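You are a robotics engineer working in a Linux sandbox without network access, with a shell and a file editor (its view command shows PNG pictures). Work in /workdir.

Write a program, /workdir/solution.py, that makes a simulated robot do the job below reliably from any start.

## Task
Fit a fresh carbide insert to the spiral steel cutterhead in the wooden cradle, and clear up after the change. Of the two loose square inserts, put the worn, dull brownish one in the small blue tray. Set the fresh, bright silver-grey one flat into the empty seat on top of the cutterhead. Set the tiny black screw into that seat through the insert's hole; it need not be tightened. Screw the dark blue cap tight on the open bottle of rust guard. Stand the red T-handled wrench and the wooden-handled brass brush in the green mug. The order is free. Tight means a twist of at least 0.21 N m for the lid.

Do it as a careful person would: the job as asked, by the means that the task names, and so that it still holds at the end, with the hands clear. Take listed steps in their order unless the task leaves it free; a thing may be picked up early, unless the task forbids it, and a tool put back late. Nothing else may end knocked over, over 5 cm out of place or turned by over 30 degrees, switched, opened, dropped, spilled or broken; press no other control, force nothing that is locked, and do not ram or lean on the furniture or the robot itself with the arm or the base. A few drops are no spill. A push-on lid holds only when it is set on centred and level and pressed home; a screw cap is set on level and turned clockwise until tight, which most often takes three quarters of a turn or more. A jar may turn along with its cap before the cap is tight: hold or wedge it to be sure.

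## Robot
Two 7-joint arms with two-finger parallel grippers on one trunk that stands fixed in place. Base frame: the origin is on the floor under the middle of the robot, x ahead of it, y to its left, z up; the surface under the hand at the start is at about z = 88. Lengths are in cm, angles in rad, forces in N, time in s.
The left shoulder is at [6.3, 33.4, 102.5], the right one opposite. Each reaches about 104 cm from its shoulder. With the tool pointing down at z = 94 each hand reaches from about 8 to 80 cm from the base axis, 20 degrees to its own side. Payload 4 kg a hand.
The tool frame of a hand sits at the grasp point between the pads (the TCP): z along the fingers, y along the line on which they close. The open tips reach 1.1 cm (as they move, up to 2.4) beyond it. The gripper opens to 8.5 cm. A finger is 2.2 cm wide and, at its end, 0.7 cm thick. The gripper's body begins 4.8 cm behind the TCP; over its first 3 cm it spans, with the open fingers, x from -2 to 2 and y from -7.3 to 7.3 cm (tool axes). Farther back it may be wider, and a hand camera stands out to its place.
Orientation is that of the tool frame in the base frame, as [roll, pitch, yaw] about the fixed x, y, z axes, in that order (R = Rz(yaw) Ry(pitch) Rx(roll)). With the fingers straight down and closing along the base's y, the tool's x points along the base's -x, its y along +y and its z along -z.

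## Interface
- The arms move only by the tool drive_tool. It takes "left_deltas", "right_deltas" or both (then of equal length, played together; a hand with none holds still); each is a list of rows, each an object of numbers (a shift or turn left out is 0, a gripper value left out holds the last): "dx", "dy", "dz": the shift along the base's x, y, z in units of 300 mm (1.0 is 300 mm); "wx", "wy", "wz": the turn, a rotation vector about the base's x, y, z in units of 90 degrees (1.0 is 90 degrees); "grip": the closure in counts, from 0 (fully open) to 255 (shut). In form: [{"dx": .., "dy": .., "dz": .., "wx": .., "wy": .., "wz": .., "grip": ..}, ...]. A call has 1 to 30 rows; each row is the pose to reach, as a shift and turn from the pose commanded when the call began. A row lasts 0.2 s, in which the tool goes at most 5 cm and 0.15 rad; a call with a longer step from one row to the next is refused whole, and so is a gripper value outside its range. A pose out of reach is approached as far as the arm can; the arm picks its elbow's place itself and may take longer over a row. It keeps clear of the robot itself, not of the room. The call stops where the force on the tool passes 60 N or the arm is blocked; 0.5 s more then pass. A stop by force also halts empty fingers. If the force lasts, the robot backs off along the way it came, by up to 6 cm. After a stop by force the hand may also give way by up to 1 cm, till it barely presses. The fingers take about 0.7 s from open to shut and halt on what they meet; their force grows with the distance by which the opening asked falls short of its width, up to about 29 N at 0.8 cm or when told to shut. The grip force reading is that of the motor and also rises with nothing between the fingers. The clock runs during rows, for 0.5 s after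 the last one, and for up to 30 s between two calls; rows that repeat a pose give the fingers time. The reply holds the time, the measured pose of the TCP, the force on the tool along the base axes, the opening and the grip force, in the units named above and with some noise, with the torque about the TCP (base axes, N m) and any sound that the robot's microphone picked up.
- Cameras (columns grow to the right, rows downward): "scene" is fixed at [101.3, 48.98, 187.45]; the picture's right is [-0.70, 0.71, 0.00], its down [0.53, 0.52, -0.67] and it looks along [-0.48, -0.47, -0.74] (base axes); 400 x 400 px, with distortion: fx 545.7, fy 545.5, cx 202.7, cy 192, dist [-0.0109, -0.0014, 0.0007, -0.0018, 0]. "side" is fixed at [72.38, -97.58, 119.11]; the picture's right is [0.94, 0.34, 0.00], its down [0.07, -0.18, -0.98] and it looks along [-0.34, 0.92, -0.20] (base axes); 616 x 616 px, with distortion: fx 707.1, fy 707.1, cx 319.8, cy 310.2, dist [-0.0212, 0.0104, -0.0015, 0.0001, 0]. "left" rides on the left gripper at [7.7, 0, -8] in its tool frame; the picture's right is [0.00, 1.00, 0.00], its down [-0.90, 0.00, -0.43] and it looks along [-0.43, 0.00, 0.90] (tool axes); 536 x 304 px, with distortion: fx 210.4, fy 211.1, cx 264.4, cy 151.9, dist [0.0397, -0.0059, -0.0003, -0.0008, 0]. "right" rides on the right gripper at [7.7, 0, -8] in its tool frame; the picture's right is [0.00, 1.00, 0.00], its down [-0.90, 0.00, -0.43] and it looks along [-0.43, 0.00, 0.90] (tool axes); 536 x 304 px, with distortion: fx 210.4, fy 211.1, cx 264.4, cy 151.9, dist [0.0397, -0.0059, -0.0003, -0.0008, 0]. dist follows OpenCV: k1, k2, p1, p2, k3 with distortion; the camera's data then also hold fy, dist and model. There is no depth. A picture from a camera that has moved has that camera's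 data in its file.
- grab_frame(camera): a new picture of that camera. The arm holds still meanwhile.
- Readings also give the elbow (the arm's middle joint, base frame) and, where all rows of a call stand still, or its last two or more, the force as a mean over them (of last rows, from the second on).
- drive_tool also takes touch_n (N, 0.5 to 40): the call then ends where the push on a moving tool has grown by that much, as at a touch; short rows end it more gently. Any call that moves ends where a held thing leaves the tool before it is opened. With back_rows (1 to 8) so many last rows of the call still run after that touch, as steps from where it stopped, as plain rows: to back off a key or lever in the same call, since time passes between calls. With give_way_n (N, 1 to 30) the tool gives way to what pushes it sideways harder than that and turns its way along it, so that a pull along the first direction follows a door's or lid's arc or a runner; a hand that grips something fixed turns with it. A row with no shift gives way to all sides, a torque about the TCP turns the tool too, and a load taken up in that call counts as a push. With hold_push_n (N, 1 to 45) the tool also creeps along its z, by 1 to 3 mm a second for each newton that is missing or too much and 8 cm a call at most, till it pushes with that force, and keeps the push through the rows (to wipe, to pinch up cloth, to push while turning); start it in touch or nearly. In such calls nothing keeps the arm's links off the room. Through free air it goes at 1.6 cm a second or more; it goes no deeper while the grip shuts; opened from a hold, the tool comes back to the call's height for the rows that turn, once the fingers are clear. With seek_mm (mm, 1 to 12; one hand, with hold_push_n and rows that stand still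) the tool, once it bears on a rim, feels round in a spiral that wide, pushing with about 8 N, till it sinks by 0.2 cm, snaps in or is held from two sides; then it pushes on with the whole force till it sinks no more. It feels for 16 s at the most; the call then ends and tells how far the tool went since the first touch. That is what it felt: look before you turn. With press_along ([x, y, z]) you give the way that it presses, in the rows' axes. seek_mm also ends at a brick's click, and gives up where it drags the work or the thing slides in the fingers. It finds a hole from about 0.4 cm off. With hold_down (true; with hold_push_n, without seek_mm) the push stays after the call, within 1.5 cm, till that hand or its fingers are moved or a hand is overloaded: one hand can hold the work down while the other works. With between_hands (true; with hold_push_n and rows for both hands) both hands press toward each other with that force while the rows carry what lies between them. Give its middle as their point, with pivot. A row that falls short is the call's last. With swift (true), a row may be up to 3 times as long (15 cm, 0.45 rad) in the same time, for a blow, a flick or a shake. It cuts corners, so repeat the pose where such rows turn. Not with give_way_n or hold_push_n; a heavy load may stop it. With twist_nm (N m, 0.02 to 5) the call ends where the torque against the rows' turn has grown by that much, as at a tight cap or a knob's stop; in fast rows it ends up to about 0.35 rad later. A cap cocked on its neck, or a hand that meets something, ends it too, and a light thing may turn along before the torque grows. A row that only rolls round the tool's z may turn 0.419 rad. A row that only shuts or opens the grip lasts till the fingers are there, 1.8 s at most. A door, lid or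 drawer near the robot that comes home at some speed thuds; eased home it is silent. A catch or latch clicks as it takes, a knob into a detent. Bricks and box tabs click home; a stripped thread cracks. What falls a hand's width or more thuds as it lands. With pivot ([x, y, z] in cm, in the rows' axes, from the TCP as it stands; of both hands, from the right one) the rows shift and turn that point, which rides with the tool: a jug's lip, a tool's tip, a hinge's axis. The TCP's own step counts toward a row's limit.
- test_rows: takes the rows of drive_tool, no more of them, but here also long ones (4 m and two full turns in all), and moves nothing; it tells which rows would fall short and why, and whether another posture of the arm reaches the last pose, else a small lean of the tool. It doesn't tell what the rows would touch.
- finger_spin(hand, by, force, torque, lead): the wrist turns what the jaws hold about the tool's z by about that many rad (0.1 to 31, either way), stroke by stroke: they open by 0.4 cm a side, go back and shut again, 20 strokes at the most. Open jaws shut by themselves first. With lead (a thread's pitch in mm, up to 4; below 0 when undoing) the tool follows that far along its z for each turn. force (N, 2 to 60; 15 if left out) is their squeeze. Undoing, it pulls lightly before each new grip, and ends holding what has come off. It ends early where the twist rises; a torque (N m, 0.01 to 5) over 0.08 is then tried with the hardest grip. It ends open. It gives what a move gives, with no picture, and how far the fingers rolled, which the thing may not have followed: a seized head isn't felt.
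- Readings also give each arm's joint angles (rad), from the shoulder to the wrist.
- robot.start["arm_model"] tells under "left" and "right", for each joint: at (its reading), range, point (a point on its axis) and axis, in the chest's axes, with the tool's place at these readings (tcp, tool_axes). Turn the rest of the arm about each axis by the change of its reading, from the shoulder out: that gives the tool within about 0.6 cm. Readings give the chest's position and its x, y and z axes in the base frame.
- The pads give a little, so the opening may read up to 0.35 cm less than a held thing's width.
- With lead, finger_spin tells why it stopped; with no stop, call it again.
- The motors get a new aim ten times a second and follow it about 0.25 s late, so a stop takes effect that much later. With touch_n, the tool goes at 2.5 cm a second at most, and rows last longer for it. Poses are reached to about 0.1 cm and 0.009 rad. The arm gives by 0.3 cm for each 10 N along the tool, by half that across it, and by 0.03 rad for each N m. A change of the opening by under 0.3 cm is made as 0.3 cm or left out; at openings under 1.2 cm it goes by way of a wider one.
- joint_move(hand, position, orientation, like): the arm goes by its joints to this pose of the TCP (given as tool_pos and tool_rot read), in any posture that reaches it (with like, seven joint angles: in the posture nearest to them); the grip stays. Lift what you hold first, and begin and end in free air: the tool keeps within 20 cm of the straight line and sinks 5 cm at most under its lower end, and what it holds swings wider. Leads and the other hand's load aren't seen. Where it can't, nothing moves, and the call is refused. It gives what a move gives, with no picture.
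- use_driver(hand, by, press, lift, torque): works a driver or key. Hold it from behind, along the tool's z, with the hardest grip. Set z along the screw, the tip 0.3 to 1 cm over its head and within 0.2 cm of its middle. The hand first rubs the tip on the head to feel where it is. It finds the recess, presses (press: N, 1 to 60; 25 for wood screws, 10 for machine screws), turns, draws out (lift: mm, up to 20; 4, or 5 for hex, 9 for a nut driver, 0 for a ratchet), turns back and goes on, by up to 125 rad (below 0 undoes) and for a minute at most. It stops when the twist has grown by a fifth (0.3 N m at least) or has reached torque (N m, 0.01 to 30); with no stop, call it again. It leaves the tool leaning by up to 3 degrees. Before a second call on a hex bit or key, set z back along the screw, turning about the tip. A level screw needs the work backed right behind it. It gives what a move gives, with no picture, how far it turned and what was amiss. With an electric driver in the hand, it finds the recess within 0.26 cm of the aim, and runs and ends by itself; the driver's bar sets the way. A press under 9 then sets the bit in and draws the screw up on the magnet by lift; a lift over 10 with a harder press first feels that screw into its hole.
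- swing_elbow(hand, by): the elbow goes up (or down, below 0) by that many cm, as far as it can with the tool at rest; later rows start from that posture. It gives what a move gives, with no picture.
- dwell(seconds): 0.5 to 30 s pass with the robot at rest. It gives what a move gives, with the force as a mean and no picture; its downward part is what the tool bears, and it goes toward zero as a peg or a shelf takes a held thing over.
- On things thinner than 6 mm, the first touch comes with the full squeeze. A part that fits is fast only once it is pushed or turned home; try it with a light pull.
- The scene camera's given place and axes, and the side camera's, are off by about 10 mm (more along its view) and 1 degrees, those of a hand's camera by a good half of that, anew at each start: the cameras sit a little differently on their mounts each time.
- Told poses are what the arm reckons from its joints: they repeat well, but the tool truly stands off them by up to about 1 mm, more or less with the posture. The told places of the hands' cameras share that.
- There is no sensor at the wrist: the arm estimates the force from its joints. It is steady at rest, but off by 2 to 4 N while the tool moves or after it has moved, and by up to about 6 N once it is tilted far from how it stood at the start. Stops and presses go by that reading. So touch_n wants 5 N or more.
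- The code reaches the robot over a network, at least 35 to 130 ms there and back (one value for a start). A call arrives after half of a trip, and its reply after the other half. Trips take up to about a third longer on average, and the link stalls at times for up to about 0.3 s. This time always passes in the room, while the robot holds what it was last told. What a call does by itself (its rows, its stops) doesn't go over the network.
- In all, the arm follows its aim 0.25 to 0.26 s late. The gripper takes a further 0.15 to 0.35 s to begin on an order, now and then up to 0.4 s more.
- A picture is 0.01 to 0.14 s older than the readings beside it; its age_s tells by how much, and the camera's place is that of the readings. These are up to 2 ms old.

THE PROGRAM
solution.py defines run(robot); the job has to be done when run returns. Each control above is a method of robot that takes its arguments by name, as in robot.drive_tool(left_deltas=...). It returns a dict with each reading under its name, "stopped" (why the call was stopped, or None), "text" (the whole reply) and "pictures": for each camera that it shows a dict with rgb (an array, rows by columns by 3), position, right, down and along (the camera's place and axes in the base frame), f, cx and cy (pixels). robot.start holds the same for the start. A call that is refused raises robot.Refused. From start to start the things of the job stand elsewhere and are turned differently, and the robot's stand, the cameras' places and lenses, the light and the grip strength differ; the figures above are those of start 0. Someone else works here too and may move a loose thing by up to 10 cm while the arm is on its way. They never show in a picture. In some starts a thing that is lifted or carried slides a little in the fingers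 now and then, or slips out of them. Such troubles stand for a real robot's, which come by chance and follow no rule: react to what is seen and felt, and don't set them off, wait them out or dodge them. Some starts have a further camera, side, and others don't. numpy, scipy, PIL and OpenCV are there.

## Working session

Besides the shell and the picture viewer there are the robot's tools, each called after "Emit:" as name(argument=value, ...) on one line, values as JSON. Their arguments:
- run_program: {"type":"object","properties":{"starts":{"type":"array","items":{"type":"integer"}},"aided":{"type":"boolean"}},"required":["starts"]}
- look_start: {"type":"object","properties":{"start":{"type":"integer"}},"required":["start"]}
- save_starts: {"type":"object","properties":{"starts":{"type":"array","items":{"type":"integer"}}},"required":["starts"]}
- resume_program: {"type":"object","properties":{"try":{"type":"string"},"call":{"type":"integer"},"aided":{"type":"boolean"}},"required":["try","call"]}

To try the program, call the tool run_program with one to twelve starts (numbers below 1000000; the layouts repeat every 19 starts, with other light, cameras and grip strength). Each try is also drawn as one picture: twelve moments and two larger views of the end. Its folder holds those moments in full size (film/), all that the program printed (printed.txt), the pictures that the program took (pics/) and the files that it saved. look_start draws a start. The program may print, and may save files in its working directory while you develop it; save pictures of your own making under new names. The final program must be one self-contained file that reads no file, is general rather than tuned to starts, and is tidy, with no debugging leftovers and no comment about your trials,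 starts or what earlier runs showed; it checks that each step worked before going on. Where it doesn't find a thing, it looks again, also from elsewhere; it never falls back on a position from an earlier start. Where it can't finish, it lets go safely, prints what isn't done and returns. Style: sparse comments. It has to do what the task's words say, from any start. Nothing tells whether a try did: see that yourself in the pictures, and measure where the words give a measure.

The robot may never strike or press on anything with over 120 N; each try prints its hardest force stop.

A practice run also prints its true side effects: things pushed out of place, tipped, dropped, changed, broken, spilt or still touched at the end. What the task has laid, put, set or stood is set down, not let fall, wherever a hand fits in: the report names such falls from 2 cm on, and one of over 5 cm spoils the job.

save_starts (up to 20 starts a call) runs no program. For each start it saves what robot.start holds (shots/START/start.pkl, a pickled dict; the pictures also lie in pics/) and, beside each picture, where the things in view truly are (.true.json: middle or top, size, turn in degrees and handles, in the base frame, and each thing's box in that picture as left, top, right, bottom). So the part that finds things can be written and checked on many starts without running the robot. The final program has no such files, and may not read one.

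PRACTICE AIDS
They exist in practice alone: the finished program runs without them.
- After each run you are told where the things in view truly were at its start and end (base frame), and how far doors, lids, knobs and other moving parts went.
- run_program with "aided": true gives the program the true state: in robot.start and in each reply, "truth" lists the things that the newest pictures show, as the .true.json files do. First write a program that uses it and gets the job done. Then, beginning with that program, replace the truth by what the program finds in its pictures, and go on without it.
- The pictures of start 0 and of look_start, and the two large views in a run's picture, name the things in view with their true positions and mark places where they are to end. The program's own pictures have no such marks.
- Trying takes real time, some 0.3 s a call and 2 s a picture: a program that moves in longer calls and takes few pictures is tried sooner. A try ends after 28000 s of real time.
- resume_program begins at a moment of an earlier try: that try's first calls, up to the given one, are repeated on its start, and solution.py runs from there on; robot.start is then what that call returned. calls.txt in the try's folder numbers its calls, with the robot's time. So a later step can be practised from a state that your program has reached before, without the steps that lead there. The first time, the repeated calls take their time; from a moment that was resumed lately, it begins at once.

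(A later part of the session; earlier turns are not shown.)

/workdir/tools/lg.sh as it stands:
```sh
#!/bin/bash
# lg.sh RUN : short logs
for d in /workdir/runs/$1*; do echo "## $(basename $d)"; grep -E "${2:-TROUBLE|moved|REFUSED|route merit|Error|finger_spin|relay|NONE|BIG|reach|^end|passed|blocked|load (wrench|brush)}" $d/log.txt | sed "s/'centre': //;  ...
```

Emit:
run_program(starts=[82,83,84,85,86,87,88,89,90,91,92,97], aided=true)

```text
start 82: the program ran to its end; ended at 515 s after 242 calls; force stops 0; side effects: none; picture: runs/057_start82/film.png
truly, at the start (base frame, cm): worn carbide insert middle [39.3, -25.0, 88.1], turned -77.0 degrees; insert tray middle [37.5, -1.6, 88.8], turned -176.0 degrees; carbide insert middle [38.4, -9.9, 88.1], turned 54.0 degrees; top insert seat top [52.9, 12.0, 95.2], turned -108.0 degrees; insert screw middle [44.9, 1.2, 88.4], turned -106.0 degrees; rust guard bottle middle [43.2, -18.6, 96.1], turned 169.0 degrees; star wrench middle [68.8, -8.9, 88.9], turned -93.0 degrees; mug top [31.4, 28.2, 88.7], turned -21.0 degrees; brass brush middle [61.1, 11.9, 88.9], turned -87.0 degrees; lid middle [30.0, -20.0, 88.8], turned -90.0 degrees; helical cutterhead middle [52.9, 13.0, 92.3], turned -90.0 degrees; polishing block middle [53.4, -21.0, 89.6], turned -5.0 degrees; mug middle [33.1, 27.5, 92.7], turned -21.0 degrees; cutterhead cradle middle [52.9, 12.0, 90.3], turned -90.0 degrees; walnut panel middle [55.9, -34.0, 88.9], turned -90.0 degrees; sanding block middle [53.4, -50.0, 89.5], turned -5.0 degrees
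truly, at the end (base frame, cm): worn carbide insert middle [37.2, -1.6, 88.5], turned 4.0 degrees; insert tray middle [37.5, -1.6, 88.8], turned -175.0 degrees; carbide insert middle [53.0, 12.0, 95.4], turned 72.0 degrees; top insert seat top [52.9, 12.0, 95.2], turned -108.0 degrees; insert screw middle [52.9, 12.0, 95.5], turned -38.0 degrees; rust guard bottle middle [43.3, -18.6, 96.1], turned 167.0 degrees; star wrench middle [30.7, 28.0, 94.3], turned -165.0 degrees; mug top [31.4, 28.2, 88.7], turned -21.0 degrees; brass brush middle [32.9, 28.1, 98.7], turned 161.0 degrees; beech blank middle [32.4, -58.0, 90.0], turned -85.0 degrees; wax tin lid middle [45.4, -60.0, 91.6], turned -90.0 degrees; wax tin middle [45.4, -60.0, 89.9], turned -90.0 degrees; sanding block middle [53.4, -50.0, 89.5], turned -5.0 degrees; pine board middle [41.4, 79.0, 89.4], turned -90.0 degrees; mug middle [33.1, 27.6, 92.7], turned -21.0 degrees; wooden mallet middle [44.4, -76.0, 91.0], turned 2.0 degrees
all done

start 83: the program ran to its end; ended at 516 s after 231 calls; force stops 0; side effects: none; picture: runs/057_start83/film.png
truly, at the start (base frame, cm): worn carbide insert middle [41.1, -16.0, 88.1], turned 37.0 degrees; insert tray middle [67.3, -18.7, 88.8], turned -171.0 degrees; carbide insert middle [31.8, -25.5, 88.1], turned 105.0 degrees; top insert seat top [52.9, 12.0, 95.2], turned -108.0 degrees; insert screw middle [27.4, 20.0, 88.4], turned -58.0 degrees; rust guard bottle middle [49.2, -7.0, 96.1], turned -75.0 degrees; star wrench middle [63.9, -9.0, 88.9], turned -90.0 degrees; mug top [26.9, 10.0, 88.7], turned -43.0 degrees; brass brush middle [61.1, 11.9, 88.9], turned -87.0 degrees; mug middle [28.2, 8.8, 92.7], turned -43.0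 degrees; helical cutterhead middle [52.9, 13.0, 92.3], turned -90.0 degrees; cutterhead cradle middle [52.9, 12.0, 90.3], turned -90.0 degrees; lid middle [30.0, -20.0, 88.8], turned -90.0 degrees; polishing block middle [53.4, -21.0, 89.6], turned -5.0 degrees; bench dog middle [68.4, 16.9, 89.1], turned -10.0 degrees; walnut panel middle [55.9, -34.0, 88.9], turned -90.0 degrees
truly, at the end (base frame, cm): worn carbide insert middle [67.3, -18.7, 88.5], turned -81.0 degrees; insert tray middle [67.3, -18.7, 88.8], turned -171.0 degrees; carbide insert middle [52.9, 11.9, 95.4], turned 163.0 degrees; top insert seat top [52.9, 12.0, 95.2], turned -108.0 degrees; insert screw middle [52.9, 12.0, 95.5], turned 100.0 degrees; rust guard bottle middle [49.2, -7.0, 96.1], turned -75.0 degrees; star wrench middle [27.0, 9.3, 94.3], turned -46.0 degrees; mug top [26.9, 10.0, 88.7], turned -43.0 degrees; brass brush middle [26.5, 11.5, 98.7], turned -12.0 degrees; beech blank middle [32.4, -58.0, 90.0], turned -85.0 degrees; wax tin lid middle [45.4, -60.0, 91.6], turned -90.0 degrees; wax tin middle [45.4, -60.0, 89.9], turned -90.0 degrees; pine board middle [41.5, 79.0, 89.4], turned -90.0 degrees; sanding block middle [53.4, -50.0, 89.5], turned -5.0 degrees; wooden mallet middle [44.4, -76.0, 91.0], turned 2.0 degrees; beeswax puck middle [56.4, -62.0, 89.1], turned -90.0 degrees
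all done

start 84: the program ran to its end; ended at 472 s after 206 calls; force stops 0; side effects: none; picture: runs/057_start84/film.png
truly, at the start (base frame, cm): worn carbide insert middle [26.6, -34.0, 88.1], turned 68.0 degrees; insert tray middle [67.3, -27.3, 88.8], turned -40.0 degrees; carbide insert middle [40.8, -31.0, 88.1], turned 167.0 degrees; top insert seat top [47.9, 7.0, 95.2], turned -108.0 degrees; insert screw middle [37.0, -9.1, 88.4], turned 66.0 degrees; rust guard bottle middle [28.9, -11.7, 96.1], turned -124.0 degrees; star wrench middle [77.7, -3.2, 88.9], turned -69.0 degrees; mug top [25.3, 2.0, 88.7], turned 80.0 degrees; brass brush middle [56.1, 6.9, 88.9], turned -87.0 degrees; helical cutterhead middle [47.9, 8.0, 92.3], turned -90.0 degrees; mug middle [25.6, 3.8, 92.7], turned 80.0 degrees; polishing block middle [48.4, -26.0, 89.6], turned -5.0 degrees; cutterhead cradle middle [47.9, 7.0, 90.3], turned -90.0 degrees; lid middle [25.0, -25.0, 88.8], turned -90.0 degrees; walnut panel middle [50.9, -39.0, 88.9], turned -90.0 degrees; bench dog middle [63.4, 12.0, 89.1], turned -10.0 degrees
truly, at the end (base frame, cm): worn carbide insert middle [67.3, -27.4, 88.5], turned 5.0 degrees; insert tray middle [67.3, -27.3, 88.8], turned -40.0 degrees; carbide insert middle [48.0, 7.0, 95.4], turned 163.0 degrees; top insert seat top [47.9, 7.0, 95.2], turned -108.0 degrees; rust guard bottle middle [28.9, -11.7, 96.1], turned -124.0 degrees; star wrench middle [24.8, 1.3, 94.3], turned -122.0 degrees; mug top [25.3, 2.0, 88.7], turned 80.0 degrees; brass brush middle [26.5, 2.6, 98.7], turned -38.0 degrees; beech blank middle [27.4, -63.0, 90.0], turned -85.0 degrees; wax tin lid middle [40.4, -65.0, 91.6], turned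 -90.0 degrees; wax tin middle [40.4, -65.0, 89.9], turned -90.0 degrees; sanding block middle [48.4, -55.0, 89.5], turned -5.0 degrees; beeswax puck middle [51.4, -67.0, 89.1], turned -90.0 degrees; waterstone middle [47.4, 36.0, 89.8], turned -90.0 degrees; wooden mallet middle [39.4, -81.0, 91.0], turned 2.0 degrees; walnut panel middle [50.9, -39.0, 88.9], turned -90.0 degrees
all done

start 85: the program ran to its end; ended at 530 s after 262 calls; force stops 0; side effects: none; picture: runs/057_start85/film.png
truly, at the start (base frame, cm): worn carbide insert middle [25.4, -27.8, 88.1], turned 76.0 degrees; insert tray middle [43.6, -7.6, 88.8], turned 96.0 degrees; carbide insert middle [51.4, -9.6, 88.1], turned -1.0 degrees; top insert seat top [52.9, 7.0, 95.2], turned -108.0 degrees; insert screw middle [36.2, -16.3, 88.4], turned -99.0 degrees; rust guard bottle middle [26.1, -34.7, 96.1], turned 32.0 degrees; star wrench middle [70.7, -24.1, 88.9], turned 44.0 degrees; mug top [39.3, 27.3, 88.7], turned 123.0 degrees; brass brush middle [61.1, 6.9, 88.9], turned -87.0 degrees; helical cutterhead middle [52.9, 8.0, 92.3], turned -90.0 degrees; cutterhead cradle middle [52.9, 7.0, 90.3], turned -90.0 degrees; lid middle [30.0, -25.0, 88.8], turned -90.0 degrees; mug middle [38.3, 28.8, 92.7], turned 123.0 degrees; polishing block middle [53.4, -26.0, 89.6], turned -5.0 degrees; bench dog middle [68.4, 11.9, 89.1], turned -10.0 degrees; bench dog middle [69.2, -4.1, 89.1], turned 5.0 degrees
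truly, at the end (base frame, cm): worn carbide insert middle [43.6, -7.6, 88.5], turned -174.0 degrees; insert tray middle [43.6, -7.6, 88.8], turned 96.0 degrees; carbide insert middle [53.0, 7.1, 95.4], turned -18.0 degrees; top insert seat top [52.9, 7.0, 95.2], turned -108.0 degrees; insert screw middle [52.9, 7.0, 95.6], turned -117.0 degrees; rust guard bottle middle [26.0, -34.7, 96.1], turned 31.0 degrees; star wrench middle [39.2, 27.9, 94.3], turned 107.0 degrees; mug top [39.3, 27.3, 88.7], turned 123.0 degrees; brass brush middle [39.2, 26.1, 98.7], turned 7.0 degrees; lid middle [26.0, -34.7, 103.8], turned -1.0 degrees; beech blank middle [32.4, -63.0, 90.0], turned -85.0 degrees; wax tin lid middle [45.4, -65.0, 91.6], turned -90.0 degrees; wax tin middle [45.4, -65.0, 89.9], turned -90.0 degrees; pine board middle [41.5, 74.0, 89.4], turned -90.0 degrees; sanding block middle [53.4, -55.0, 89.5], turned -5.0 degrees; low-angle block plane middle [58.4, 63.5, 90.6], turned -86.0 degrees
all done

start 86: the program ran to its end; ended at 556 s after 236 calls; force stops 0; side effects: none; picture: runs/057_start86/film.png
truly, at the start (base frame, cm): worn carbide insert middle [21.6, 8.5, 88.1], turned 53.0 degrees; insert tray middle [36.6, -14.5, 88.8], turned -20.0 degrees; carbide insert middle [25.7, 6.1, 88.1], turned 17.0 degrees; top insert seat top [47.9, 12.0, 95.2], turned -108.0 degrees; insert screw middle [27.6, 14.7, 88.4], turned 175.0 degrees; rust guard bottle middle [25.1, -8.3, 96.1], turned -158.0 degrees; star wrench middle [60.0, -13.4, 88.9], turned 13.0 degrees; mug top [25.4, 41.4, 88.7], turned -8.0 degrees; brass brush middle [56.1, 11.9, 88.9], turned -87.0 degrees; helical cutterhead middle [47.9, 13.0,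 92.3], turned -90.0 degrees; cutterhead cradle middle [47.9, 12.0, 90.3], turned -90.0 degrees; lid middle [25.0, -20.0, 88.8], turned -90.0 degrees; polishing block middle [48.4, -21.0, 89.6], turned -5.0 degrees; waterstone middle [47.4, 41.0, 89.8], turned -90.0 degrees; mug middle [27.2, 41.1, 92.7], turned -8.0 degrees; bench dog middle [63.4, 16.9, 89.1], turned -10.0 degrees
truly, at the end (base frame, cm): worn carbide insert middle [36.7, -14.4, 88.5], turned -110.0 degrees; insert tray middle [36.6, -14.5, 88.8], turned -20.0 degrees; carbide insert middle [47.9, 12.0, 95.4], turned -108.0 degrees; top insert seat top [47.9, 12.0, 95.2], turned -108.0 degrees; insert screw middle [47.9, 12.0, 95.5], turned -92.0 degrees; rust guard bottle middle [25.1, -8.3, 96.1], turned -156.0 degrees; star wrench middle [24.9, 41.9, 94.7], turned 153.0 degrees; mug top [25.4, 41.4, 88.7], turned -8.0 degrees; brass brush middle [26.5, 40.4, 98.7], turned 62.0 degrees; wax tin lid middle [40.4, -60.0, 91.6], turned -90.0 degrees; beech blank middle [27.4, -58.0, 90.0], turned -85.0 degrees; mug middle [27.2, 41.1, 92.7], turned -8.0 degrees; wax tin middle [40.4, -60.0, 89.9], turned -90.0 degrees; sanding block middle [48.4, -50.0, 89.5], turned -5.0 degrees; beeswax puck middle [51.4, -62.0, 89.1], turned -90.0 degrees; pine board middle [36.5, 79.0, 89.4], turned -90.0 degrees
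the cap slipped out
all done

start 87: the program ran to its end; ended at 496 s after 217 calls; force stops 0; side effects: none; picture: runs/057_start87/film.png
truly, at the start (base frame, cm): worn carbide insert middle [39.8, -5.7, 88.1], turned -79.0 degrees; insert tray middle [59.5, -6.9, 88.8], turned 148.0 degrees; carbide insert middle [41.0, -9.5, 88.1], turned 176.0 degrees; top insert seat top [47.9, 17.0, 95.2], turned -108.0 degrees; insert screw middle [48.4, -4.0, 88.4], turned 1.0 degrees; rust guard bottle middle [27.4, -37.8, 96.1], turned -112.0 degrees; star wrench middle [76.7, -12.3, 88.9], turned -73.0 degrees; mug top [32.2, 33.7, 88.7], turned -110.0 degrees; brass brush middle [56.1, 16.9, 88.9], turned -87.0 degrees; helical cutterhead middle [47.9, 18.0, 92.3], turned -90.0 degrees; polishing block middle [48.4, -16.0, 89.6], turned -5.0 degrees; walnut panel middle [50.9, -29.0, 88.9], turned -90.0 degrees; cutterhead cradle middle [47.9, 17.0, 90.3], turned -90.0 degrees; lid middle [25.0, -15.0, 88.8], turned -90.0 degrees; mug middle [31.6, 32.0, 92.7], turned -110.0 degrees; sanding block middle [48.4, -45.0, 89.5], turned -5.0 degrees
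truly, at the end (base frame, cm): worn carbide insert middle [59.5, -7.1, 88.5], turned 103.0 degrees; insert tray middle [59.5, -6.9, 88.8], turned 148.0 degrees; carbide insert middle [48.0, 17.0, 95.4], turned -108.0 degrees; top insert seat top [47.9, 17.0, 95.2], turned -108.0 degrees; insert screw middle [47.9, 17.0, 95.5], turned -22.0 degrees; rust guard bottle middle [27.3, -37.8, 96.1], turned -112.0 degrees; star wrench middle [31.5, 33.4, 94.3], turned -166.0 degrees; mug top [32.2, 33.7, 88.7], turned -110.0 degrees; brass brush middle [33.5, 33.2, 98.7], turned 35.0 degrees; lid middle [27.3, -37.8, 103.8], turned -90.0 degrees; wax tin lid middle [40.4, -55.0, 91.6], turned -90.0 degrees; beech blank middle [27.4, -53.0, 90.0], turned -85.0 degrees; wax tin middle [40.4, -55.0, 89.9], turned -90.0 degrees; wooden mallet middle [39.4, -71.0, 91.0], turned 2.0 degrees; waterstone middle [47.4, 46.0, 89.8], turned -90.0 degrees; mug middle [31.6, 32.0, 92.7], turned -110.0 degrees
all done

start 88: the program ran to its end; ended at 469 s after 214 calls; force stops 0; side effects: none; picture: runs/057_start88/film.png
truly, at the start (base frame, cm): worn carbide insert middle [26.7, -10.4, 88.1], turned 45.0 degrees; insert tray middle [43.4, -29.2, 88.8], turned -123.0 degrees; carbide insert middle [50.5, -8.4, 88.1], turned 64.0 degrees; top insert seat top [52.9, 12.0, 95.2], turned -108.0 degrees; insert screw middle [42.9, -14.9, 88.4], turned 164.0 degrees; rust guard bottle middle [41.9, -41.7, 96.1], turned 177.0 degrees; star wrench middle [78.1, -21.3, 88.9], turned -91.0 degrees; mug top [30.1, 26.3, 88.7], turned 41.0 degrees; brass brush middle [61.1, 11.9, 88.9], turned -87.0 degrees; lid middle [30.0, -20.0, 88.8], turned -90.0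 degrees; helical cutterhead middle [52.9, 13.0, 92.3], turned -90.0 degrees; polishing block middle [53.4, -21.0, 89.6], turned -5.0 degrees; cutterhead cradle middle [52.9, 12.0, 90.3], turned -90.0 degrees; walnut panel middle [55.9, -34.0, 88.9], turned -90.0 degrees; mug middle [31.5, 27.5, 92.7], turned 41.0 degrees; sanding block middle [53.4, -50.0, 89.5], turned -5.0 degrees
truly, at the end (base frame, cm): worn carbide insert middle [43.4, -29.2, 88.5], turned -34.0 degrees; insert tray middle [43.4, -29.2, 88.8], turned -123.0 degrees; carbide insert middle [53.0, 12.0, 95.4], turned 73.0 degrees; top insert seat top [52.9, 12.0, 95.2], turned -108.0 degrees; insert screw middle [52.9, 12.0, 95.5], turned -145.0 degrees; rust guard bottle middle [42.0, -41.7, 96.1], turned 178.0 degrees; star wrench middle [29.4, 25.9, 94.3], turned -151.0 degrees; mug top [30.1, 26.3, 88.7], turned 41.0 degrees; brass brush middle [31.5, 26.8, 98.7], turned 158.0 degrees; lid middle [42.0, -41.7, 103.8], turned -135.0 degrees; beech blank middle [32.4, -58.0, 90.0], turned -85.0 degrees; wax tin lid middle [45.4, -60.0, 91.6], turned -90.0 degrees; wax tin middle [45.4, -60.0, 89.9], turned -90.0 degrees; sanding block middle [53.4, -50.0, 89.5], turned -5.0 degrees; pine board middle [41.5, 79.0, 89.4], turned -90.0 degrees; wooden mallet middle [44.4, -76.0, 91.0], turned 2.0 degrees
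all done

start 89: the program ran to its end; ended at 509 s after 224 calls; force stops 0; side effects: none; picture: runs/057_start89/film.png
truly, at the start (base frame, cm): worn carbide insert middle [31.6, -6.3, 88.1], turned 89.0 degrees; insert tray middle [71.2, -30.9, 88.8], turned -45.0 degrees; carbide insert middle [29.1, -11.7, 88.1], turned 82.0 degrees; top insert seat top [52.9, 7.0, 95.2], turned -108.0 degrees; insert screw middle [41.4, 11.0, 88.4], turned -79.0 degrees; rust guard bottle middle [27.0, -35.4, 96.1], turned -160.0 degrees; star wrench middle [83.0, -13.6, 88.9], turned 180.0 degrees; mug top [33.3, 28.5, 88.7], turned 17.0 degrees; brass brush middle [61.1, 6.9, 88.9], turned -87.0 degrees; helical cutterhead middle [52.9, 8.0, 92.3], turned -90.0 degrees; mug middle [35.0, 29.0, 92.7], turned 17.0 degrees; lid middle [30.0, -25.0, 88.8], turned -90.0 degrees; cutterhead cradle middle [52.9, 7.0, 90.3], turned -90.0 degrees; polishing block middle [53.4, -26.0, 89.6], turned -5.0 degrees; walnut panel middle [55.9, -39.0, 88.9], turned -90.0 degrees; waterstone middle [52.4, 36.0, 89.8], turned -90.0 degrees
truly, at the end (base frame, cm): worn carbide insert middle [71.1, -30.8, 88.5], turned 45.0 degrees; insert tray middle [71.2, -30.9, 88.8], turned -45.0 degrees; carbide insert middle [53.0, 7.0, 95.4], turned 72.0 degrees; top insert seat top [52.9, 7.0, 95.2], turned -108.0 degrees; insert screw middle [52.9, 7.0, 95.5], turned 161.0 degrees; rust guard bottle middle [26.9, -35.3, 96.1], turned -162.0 degrees; star wrench middle [32.5, 28.8, 94.3], turned 178.0 degrees; mug top [33.3, 28.5, 88.7], turned 17.0 degrees; brass brush middle [34.6, 28.6, 98.7], turned -4.0 degrees; lid middle [26.9, -35.3, 103.8], turned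 -2.0 degrees; beech blank middle [32.4, -63.0, 90.0], turned -85.0 degrees; wax tin lid middle [45.4, -65.0, 91.6], turned -90.0 degrees; wax tin middle [45.4, -65.0, 89.9], turned -90.0 degrees; sanding block middle [53.4, -55.0, 89.5], turned -5.0 degrees; mug middle [35.0, 29.0, 92.7], turned 17.0 degrees; beeswax puck middle [56.4, -67.0, 89.1], turned -90.0 degrees
all done

start 90: the program ran to its end; ended at 491 s after 231 calls; force stops 0; side effects: none; picture: runs/057_start90/film.png
truly, at the start (base frame, cm): worn carbide insert middle [33.8, -7.9, 88.1], turned 175.0 degrees; insert tray middle [50.5, -13.9, 88.8], turned -169.0 degrees; carbide insert middle [35.0, -37.5, 88.1], turned 43.0 degrees; top insert seat top [52.9, 7.0, 95.2], turned -108.0 degrees; insert screw middle [31.8, -8.9, 88.4], turned -147.0 degrees; rust guard bottle middle [36.3, -48.8, 96.1], turned -80.0 degrees; star wrench middle [70.7, -23.6, 88.9], turned 22.0 degrees; mug top [36.8, 25.6, 88.7], turned -172.0 degrees; brass brush middle [61.1, 6.9, 88.9], turned -87.0 degrees; helical cutterhead middle [52.9, 8.0, 92.3], turned -90.0 degrees; cutterhead cradle middle [52.9, 7.0, 90.3], turned -90.0 degrees; mug middle [35.0, 25.3, 92.7], turned -172.0 degrees; bench dog middle [69.2, -4.1, 89.1], turned 5.0 degrees; bench dog middle [68.4, 11.9, 89.1], turned -10.0 degrees; lid middle [30.0, -25.0, 88.8], turned -90.0 degrees; polishing block middle [53.4, -26.0, 89.6], turned -5.0 degrees
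truly, at the end (base frame, cm): worn carbide insert middle [50.5, -13.9, 88.5], turned -168.0 degrees; insert tray middle [50.5, -14.0, 88.8], turned -169.0 degrees; carbide insert middle [52.9, 7.0, 95.4], turned -108.0 degrees; top insert seat top [52.9, 7.0, 95.2], turned -108.0 degrees; insert screw middle [52.9, 7.0, 95.5], turned -21.0 degrees; rust guard bottle middle [36.2, -48.8, 96.1], turned -80.0 degrees; star wrench middle [36.7, 26.4, 94.3], turned 90.0 degrees; mug top [36.8, 25.6, 88.7], turned -172.0 degrees; brass brush middle [36.1, 24.4, 98.7], turned 14.0 degrees; lid middle [36.2, -48.8, 103.9], turned 92.0 degrees; beech blank middle [32.4, -63.0, 90.0], turned -85.0 degrees; wax tin lid middle [45.4, -65.0, 91.6], turned -90.0 degrees; wax tin middle [45.4, -65.0, 89.9], turned -90.0 degrees; pine board middle [41.5, 74.0, 89.4], turned -90.0 degrees; sanding block middle [53.4, -55.0, 89.5], turned -5.0 degrees; low-angle block plane middle [58.4, 63.5, 90.6], turned -86.0 degrees
all done

start 91: the program ran to its end; ended at 518 s after 243 calls; force stops 0; side effects: none; picture: runs/057_start91/film.png
truly, at the start (base frame, cm): worn carbide insert middle [44.0, 1.8, 88.1], turned 38.0 degrees; insert tray middle [31.3, -8.2, 88.8], turned 159.0 degrees; carbide insert middle [41.7, 3.5, 88.1], turned 45.0 degrees; top insert seat top [52.9, 12.0, 95.2], turned -108.0 degrees; insert screw middle [40.4, -10.0, 88.4], turned 128.0 degrees; rust guard bottle middle [39.4, -42.6, 96.1], turned -51.0 degrees; star wrench middle [69.3, -19.4, 88.9], turned 65.0 degrees; mug top [38.8, 43.9, 88.7], turned 127.0 degrees; brass brush middle [61.1, 11.9, 88.9], turned -87.0 degrees; lid middle [30.0, -20.0, 88.8],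 turned -90.0 degrees; polishing block middle [53.4, -21.0, 89.6], turned -5.0 degrees; helical cutterhead middle [52.9, 13.0, 92.3], turned -90.0 degrees; walnut panel middle [55.9, -34.0, 88.9], turned -90.0 degrees; cutterhead cradle middle [52.9, 12.0, 90.3], turned -90.0 degrees; sanding block middle [53.4, -50.0, 89.5], turned -5.0 degrees; mug middle [37.7, 45.3, 92.7], turned 127.0 degrees
truly, at the end (base frame, cm): worn carbide insert middle [31.3, -8.1, 88.5], turned -66.0 degrees; insert tray middle [31.3, -8.2, 88.8], turned 159.0 degrees; carbide insert middle [53.0, 12.0, 95.4], turned 72.0 degrees; top insert seat top [53.0, 12.0, 95.2], turned -108.0 degrees; rust guard bottle middle [39.4, -42.6, 96.1], turned -51.0 degrees; star wrench middle [38.1, 43.8, 94.3], turned -164.0 degrees; mug top [38.8, 43.9, 88.7], turned 127.0 degrees; brass brush middle [39.3, 43.8, 98.6], turned 39.0 degrees; lid middle [39.4, -42.6, 103.8], turned 89.0 degrees; beech blank middle [32.4, -58.0, 90.0], turned -85.0 degrees; mug middle [37.7, 45.3, 92.7], turned 127.0 degrees; wax tin lid middle [45.4, -60.0, 91.6], turned -90.0 degrees; wax tin middle [45.4, -60.0, 89.9], turned -90.0 degrees; sanding block middle [53.4, -50.0, 89.5], turned -5.0 degrees; wooden mallet middle [44.4, -76.0, 91.0], turned 2.0 degrees; beeswax puck middle [56.4, -62.0, 89.1], turned -90.0 degrees
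all done

start 92: the program ran to its end; ended at 486 s after 219 calls; force stops 0; side effects: none; picture: runs/057_start92/film.png
truly, at the start (base frame, cm): worn carbide insert middle [26.6, -7.3, 88.1], turned -178.0 degrees; insert tray middle [43.6, -12.1, 88.8], turned 94.0 degrees; carbide insert middle [35.0, -19.6, 88.1], turned 84.0 degrees; top insert seat top [52.9, 7.0, 95.2], turned -108.0 degrees; rust guard bottle middle [25.0, -40.1, 96.1], turned 8.0 degrees; star wrench middle [64.2, -18.6, 88.9], turned -163.0 degrees; mug top [32.5, 25.1, 88.7], turned 33.0 degrees; brass brush middle [61.1, 6.9, 88.9], turned -87.0 degrees; helical cutterhead middle [52.9, 8.0, 92.3], turned -90.0 degrees; lid middle [30.0, -25.0, 88.8], turned -90.0 degrees; cutterhead cradle middle [52.9, 7.0, 90.3], turned -90.0 degrees; mug middle [34.0, 26.1, 92.7], turned 33.0 degrees; polishing block middle [53.4, -26.0, 89.6], turned -5.0 degrees
truly, at the end (base frame, cm): worn carbide insert middle [43.6, -12.2, 88.5], turned 4.0 degrees; insert tray middle [43.6, -12.1, 88.8], turned 94.0 degrees; carbide insert middle [53.0, 7.0, 95.4], turned -18.0 degrees; top insert seat top [52.9, 7.0, 95.2], turned -108.0 degrees; insert screw middle [52.9, 7.0, 95.5], turned 147.0 degrees; rust guard bottle middle [25.0, -40.2, 96.1], turned 9.0 degrees; star wrench middle [31.8, 25.3, 94.7], turned -176.0 degrees; mug top [32.5, 25.1, 88.7], turned 33.0 degrees; brass brush middle [34.0, 26.1, 98.7], turned 160.0 degrees; lid middle [25.0, -40.2, 103.8], turned 1.0 degrees; beech blank middle [32.4, -63.0, 90.0], turned -85.0 degrees; wax tin lid middle [45.4, -65.0, 91.6], turned -90.0 degrees; wax tin middle [45.4, -65.0, 89.9], turned -90.0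 degrees; pine board middle [41.4, 74.0, 89.4], turned -90.0 degrees; sanding block middle [53.4, -55.0, 89.5], turned -5.0 degrees; low-angle block plane middle [58.4, 63.6, 90.6], turned -86.0 degrees
all done

start 97: the program ran to its end; ended at 534 s after 261 calls; force stops 0; side effects: none; picture: runs/057_start97/film.png
truly, at the start (base frame, cm): worn carbide insert middle [31.0, 19.6, 88.1], turned 140.0 degrees; insert tray middle [52.1, -3.2, 88.8], turned 179.0 degrees; carbide insert middle [39.9, -11.5, 88.1], turned 64.0 degrees; top insert seat top [52.9, 22.0, 95.2], turned -108.0 degrees; insert screw middle [50.4, 2.4, 88.4], turned 20.0 degrees; rust guard bottle middle [26.3, -17.6, 96.1], turned -30.0 degrees; star wrench middle [78.1, -0.1, 88.9], turned 164.0 degrees; mug top [32.8, 12.2, 88.7], turned -179.0 degrees; brass brush middle [61.1, 21.9, 88.9], turned -87.0 degrees; lid middle [30.0, -10.0, 88.8], turned -90.0 degrees; mug middle [31.0, 12.2, 92.7], turned -179.0 degrees; polishing block middle [53.4, -11.0, 89.6], turned -5.0 degrees; helical cutterhead middle [52.9, 23.0, 92.3], turned -90.0 degrees; walnut panel middle [55.9, -24.0, 88.9], turned -90.0 degrees; cutterhead cradle middle [52.9, 22.0, 90.3], turned -90.0 degrees; sanding block middle [53.4, -40.0, 89.5], turned -5.0 degrees
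truly, at the end (base frame, cm): worn carbide insert middle [52.1, -3.2, 88.5], turned 134.0 degrees; insert tray middle [52.1, -3.2, 88.8], turned 179.0 degrees; carbide insert middle [53.0, 22.0, 95.4], turned -107.0 degrees; top insert seat top [52.9, 22.0, 95.2], turned -108.0 degrees; insert screw middle [52.9, 22.0, 95.6], turned 85.0 degrees; rust guard bottle middle [26.3, -17.6, 96.1], turned -30.0 degrees; star wrench middle [32.1, 12.6, 94.3], turned 148.0 degrees; mug top [32.8, 12.2, 88.7], turned -179.0 degrees; brass brush middle [33.7, 11.5, 98.7], turned -15.0 degrees; beech blank middle [32.4, -48.0, 90.0], turned -85.0 degrees; wax tin lid middle [45.4, -50.0, 91.6], turned -90.0 degrees; wax tin middle [45.4, -50.0, 89.9], turned -90.0 degrees; wooden mallet middle [44.4, -66.0, 91.0], turned 2.0 degrees; waterstone middle [52.4, 51.0, 89.8], turned -90.0 degrees; beeswax puck middle [56.4, -52.0, 89.1], turned -90.0 degrees; lid middle [26.3, -17.6, 103.8], turned 22.0 degrees
all done
```

```bash
cd /workdir; tools/lg.sh 057 "TROUBLE|moved|REFUSED|Error|NONE|BIG|reach|^end|passed|blocked|leant" 140
```

```text
## 057_start82
  sight brush v53 NONE true {[62.1, 3.5, 88.9], yaw: -87.0, tilt: 90, z: [88.0, 89.8]}
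end # 242 t 515.1 cpu 35.9 views 64
## 057_start83
  locate fresh 1 score 1.00 at [ 32.8 -16.4] yaw 31 err [ 0.   -0.46] -0 BIG cpu 0.18
  sight fresh v25 score 1.00 at [ 32.8 -16.4] yaw 31 err [ 0.   -0.46] -0 BIG
end # 231 t 515.5 cpu 32.99 views 60
## 057_start84
   # 119 drive_tool 265.8 [right hand out of reach, approached as far as the arm can: row 6 (row 6: joint 6 at its end (1 is at the shoulder
end # 206 t 472.2 cpu 31.28 views 56
## 057_start85
end # 262 t 530.0 cpu 32.99 views 61
## 057_start86
  TROUBLE in take the cap slipped out
end # 236 t 555.9 cpu 30.8 views 62
## 057_start87
end # 217 t 495.9 cpu 30.38 views 56
## 057_start88
end # 214 t 469.0 cpu 30.06 views 56
## 057_start89
end # 224 t 509.1 cpu 32.05 views 58
## 057_start90
  sight wrench v42 NONE true {[65.1, -17.3, 88.9], yaw: 12.0, tilt: 1, z: [87.8, 90.0]}
end # 231 t 491.2 cpu 33.25 views 60
## 057_start91
  sight wrench v42 NONE true {[69.7, -28.0, 88.9], yaw: 51.0, tilt: 1, z: [87.8, 90.0]}
end # 243 t 517.9 cpu 34.37 views 62
## 057_start92
   !! moved star wrench [31.6, 25.7, 94.3] -> [31.7, 25.3, 94.7] yaw 179.0 -178.0 tilt 50
end # 219 t 486.2 cpu 32.64 views 56
## 057_start97
end # 261 t 534.3 cpu 35.13 views 63
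```

```bash
cd /workdir; ls; wc -l src/*.py; cat tools/build.sh
```

```text
__pycache__
old
pics
runs
shots
solution.py
src
src_v1
src_v2
src_v3
src_v4
src_v5
start0
tab.txt
tools
view
   215 src/a_core.py
   102 src/b_room.py
   262 src/c_arm.py
   176 src/d_view.py
   270 src/e_sight.py
   200 src/f_cell.py
   538 src/g_job.py
   156 src/x_dev.py
    73 src/y_truth.py
    36 src/z_exp.py
    21 src/z_exp2.py
    10 src/z_exp3.py
     6 src/z_exp4.py
     1 src/z_model.py
     1 src/z_p.py
    18 src/z_res.py
  2085 total
#!/bin/bash
# build.sh [overlay files...]
cd /workdir; cat src/[a-w]_*.py "$@" > solution.py; python3 -m py_compile solution.py && wc -l solution.py
```

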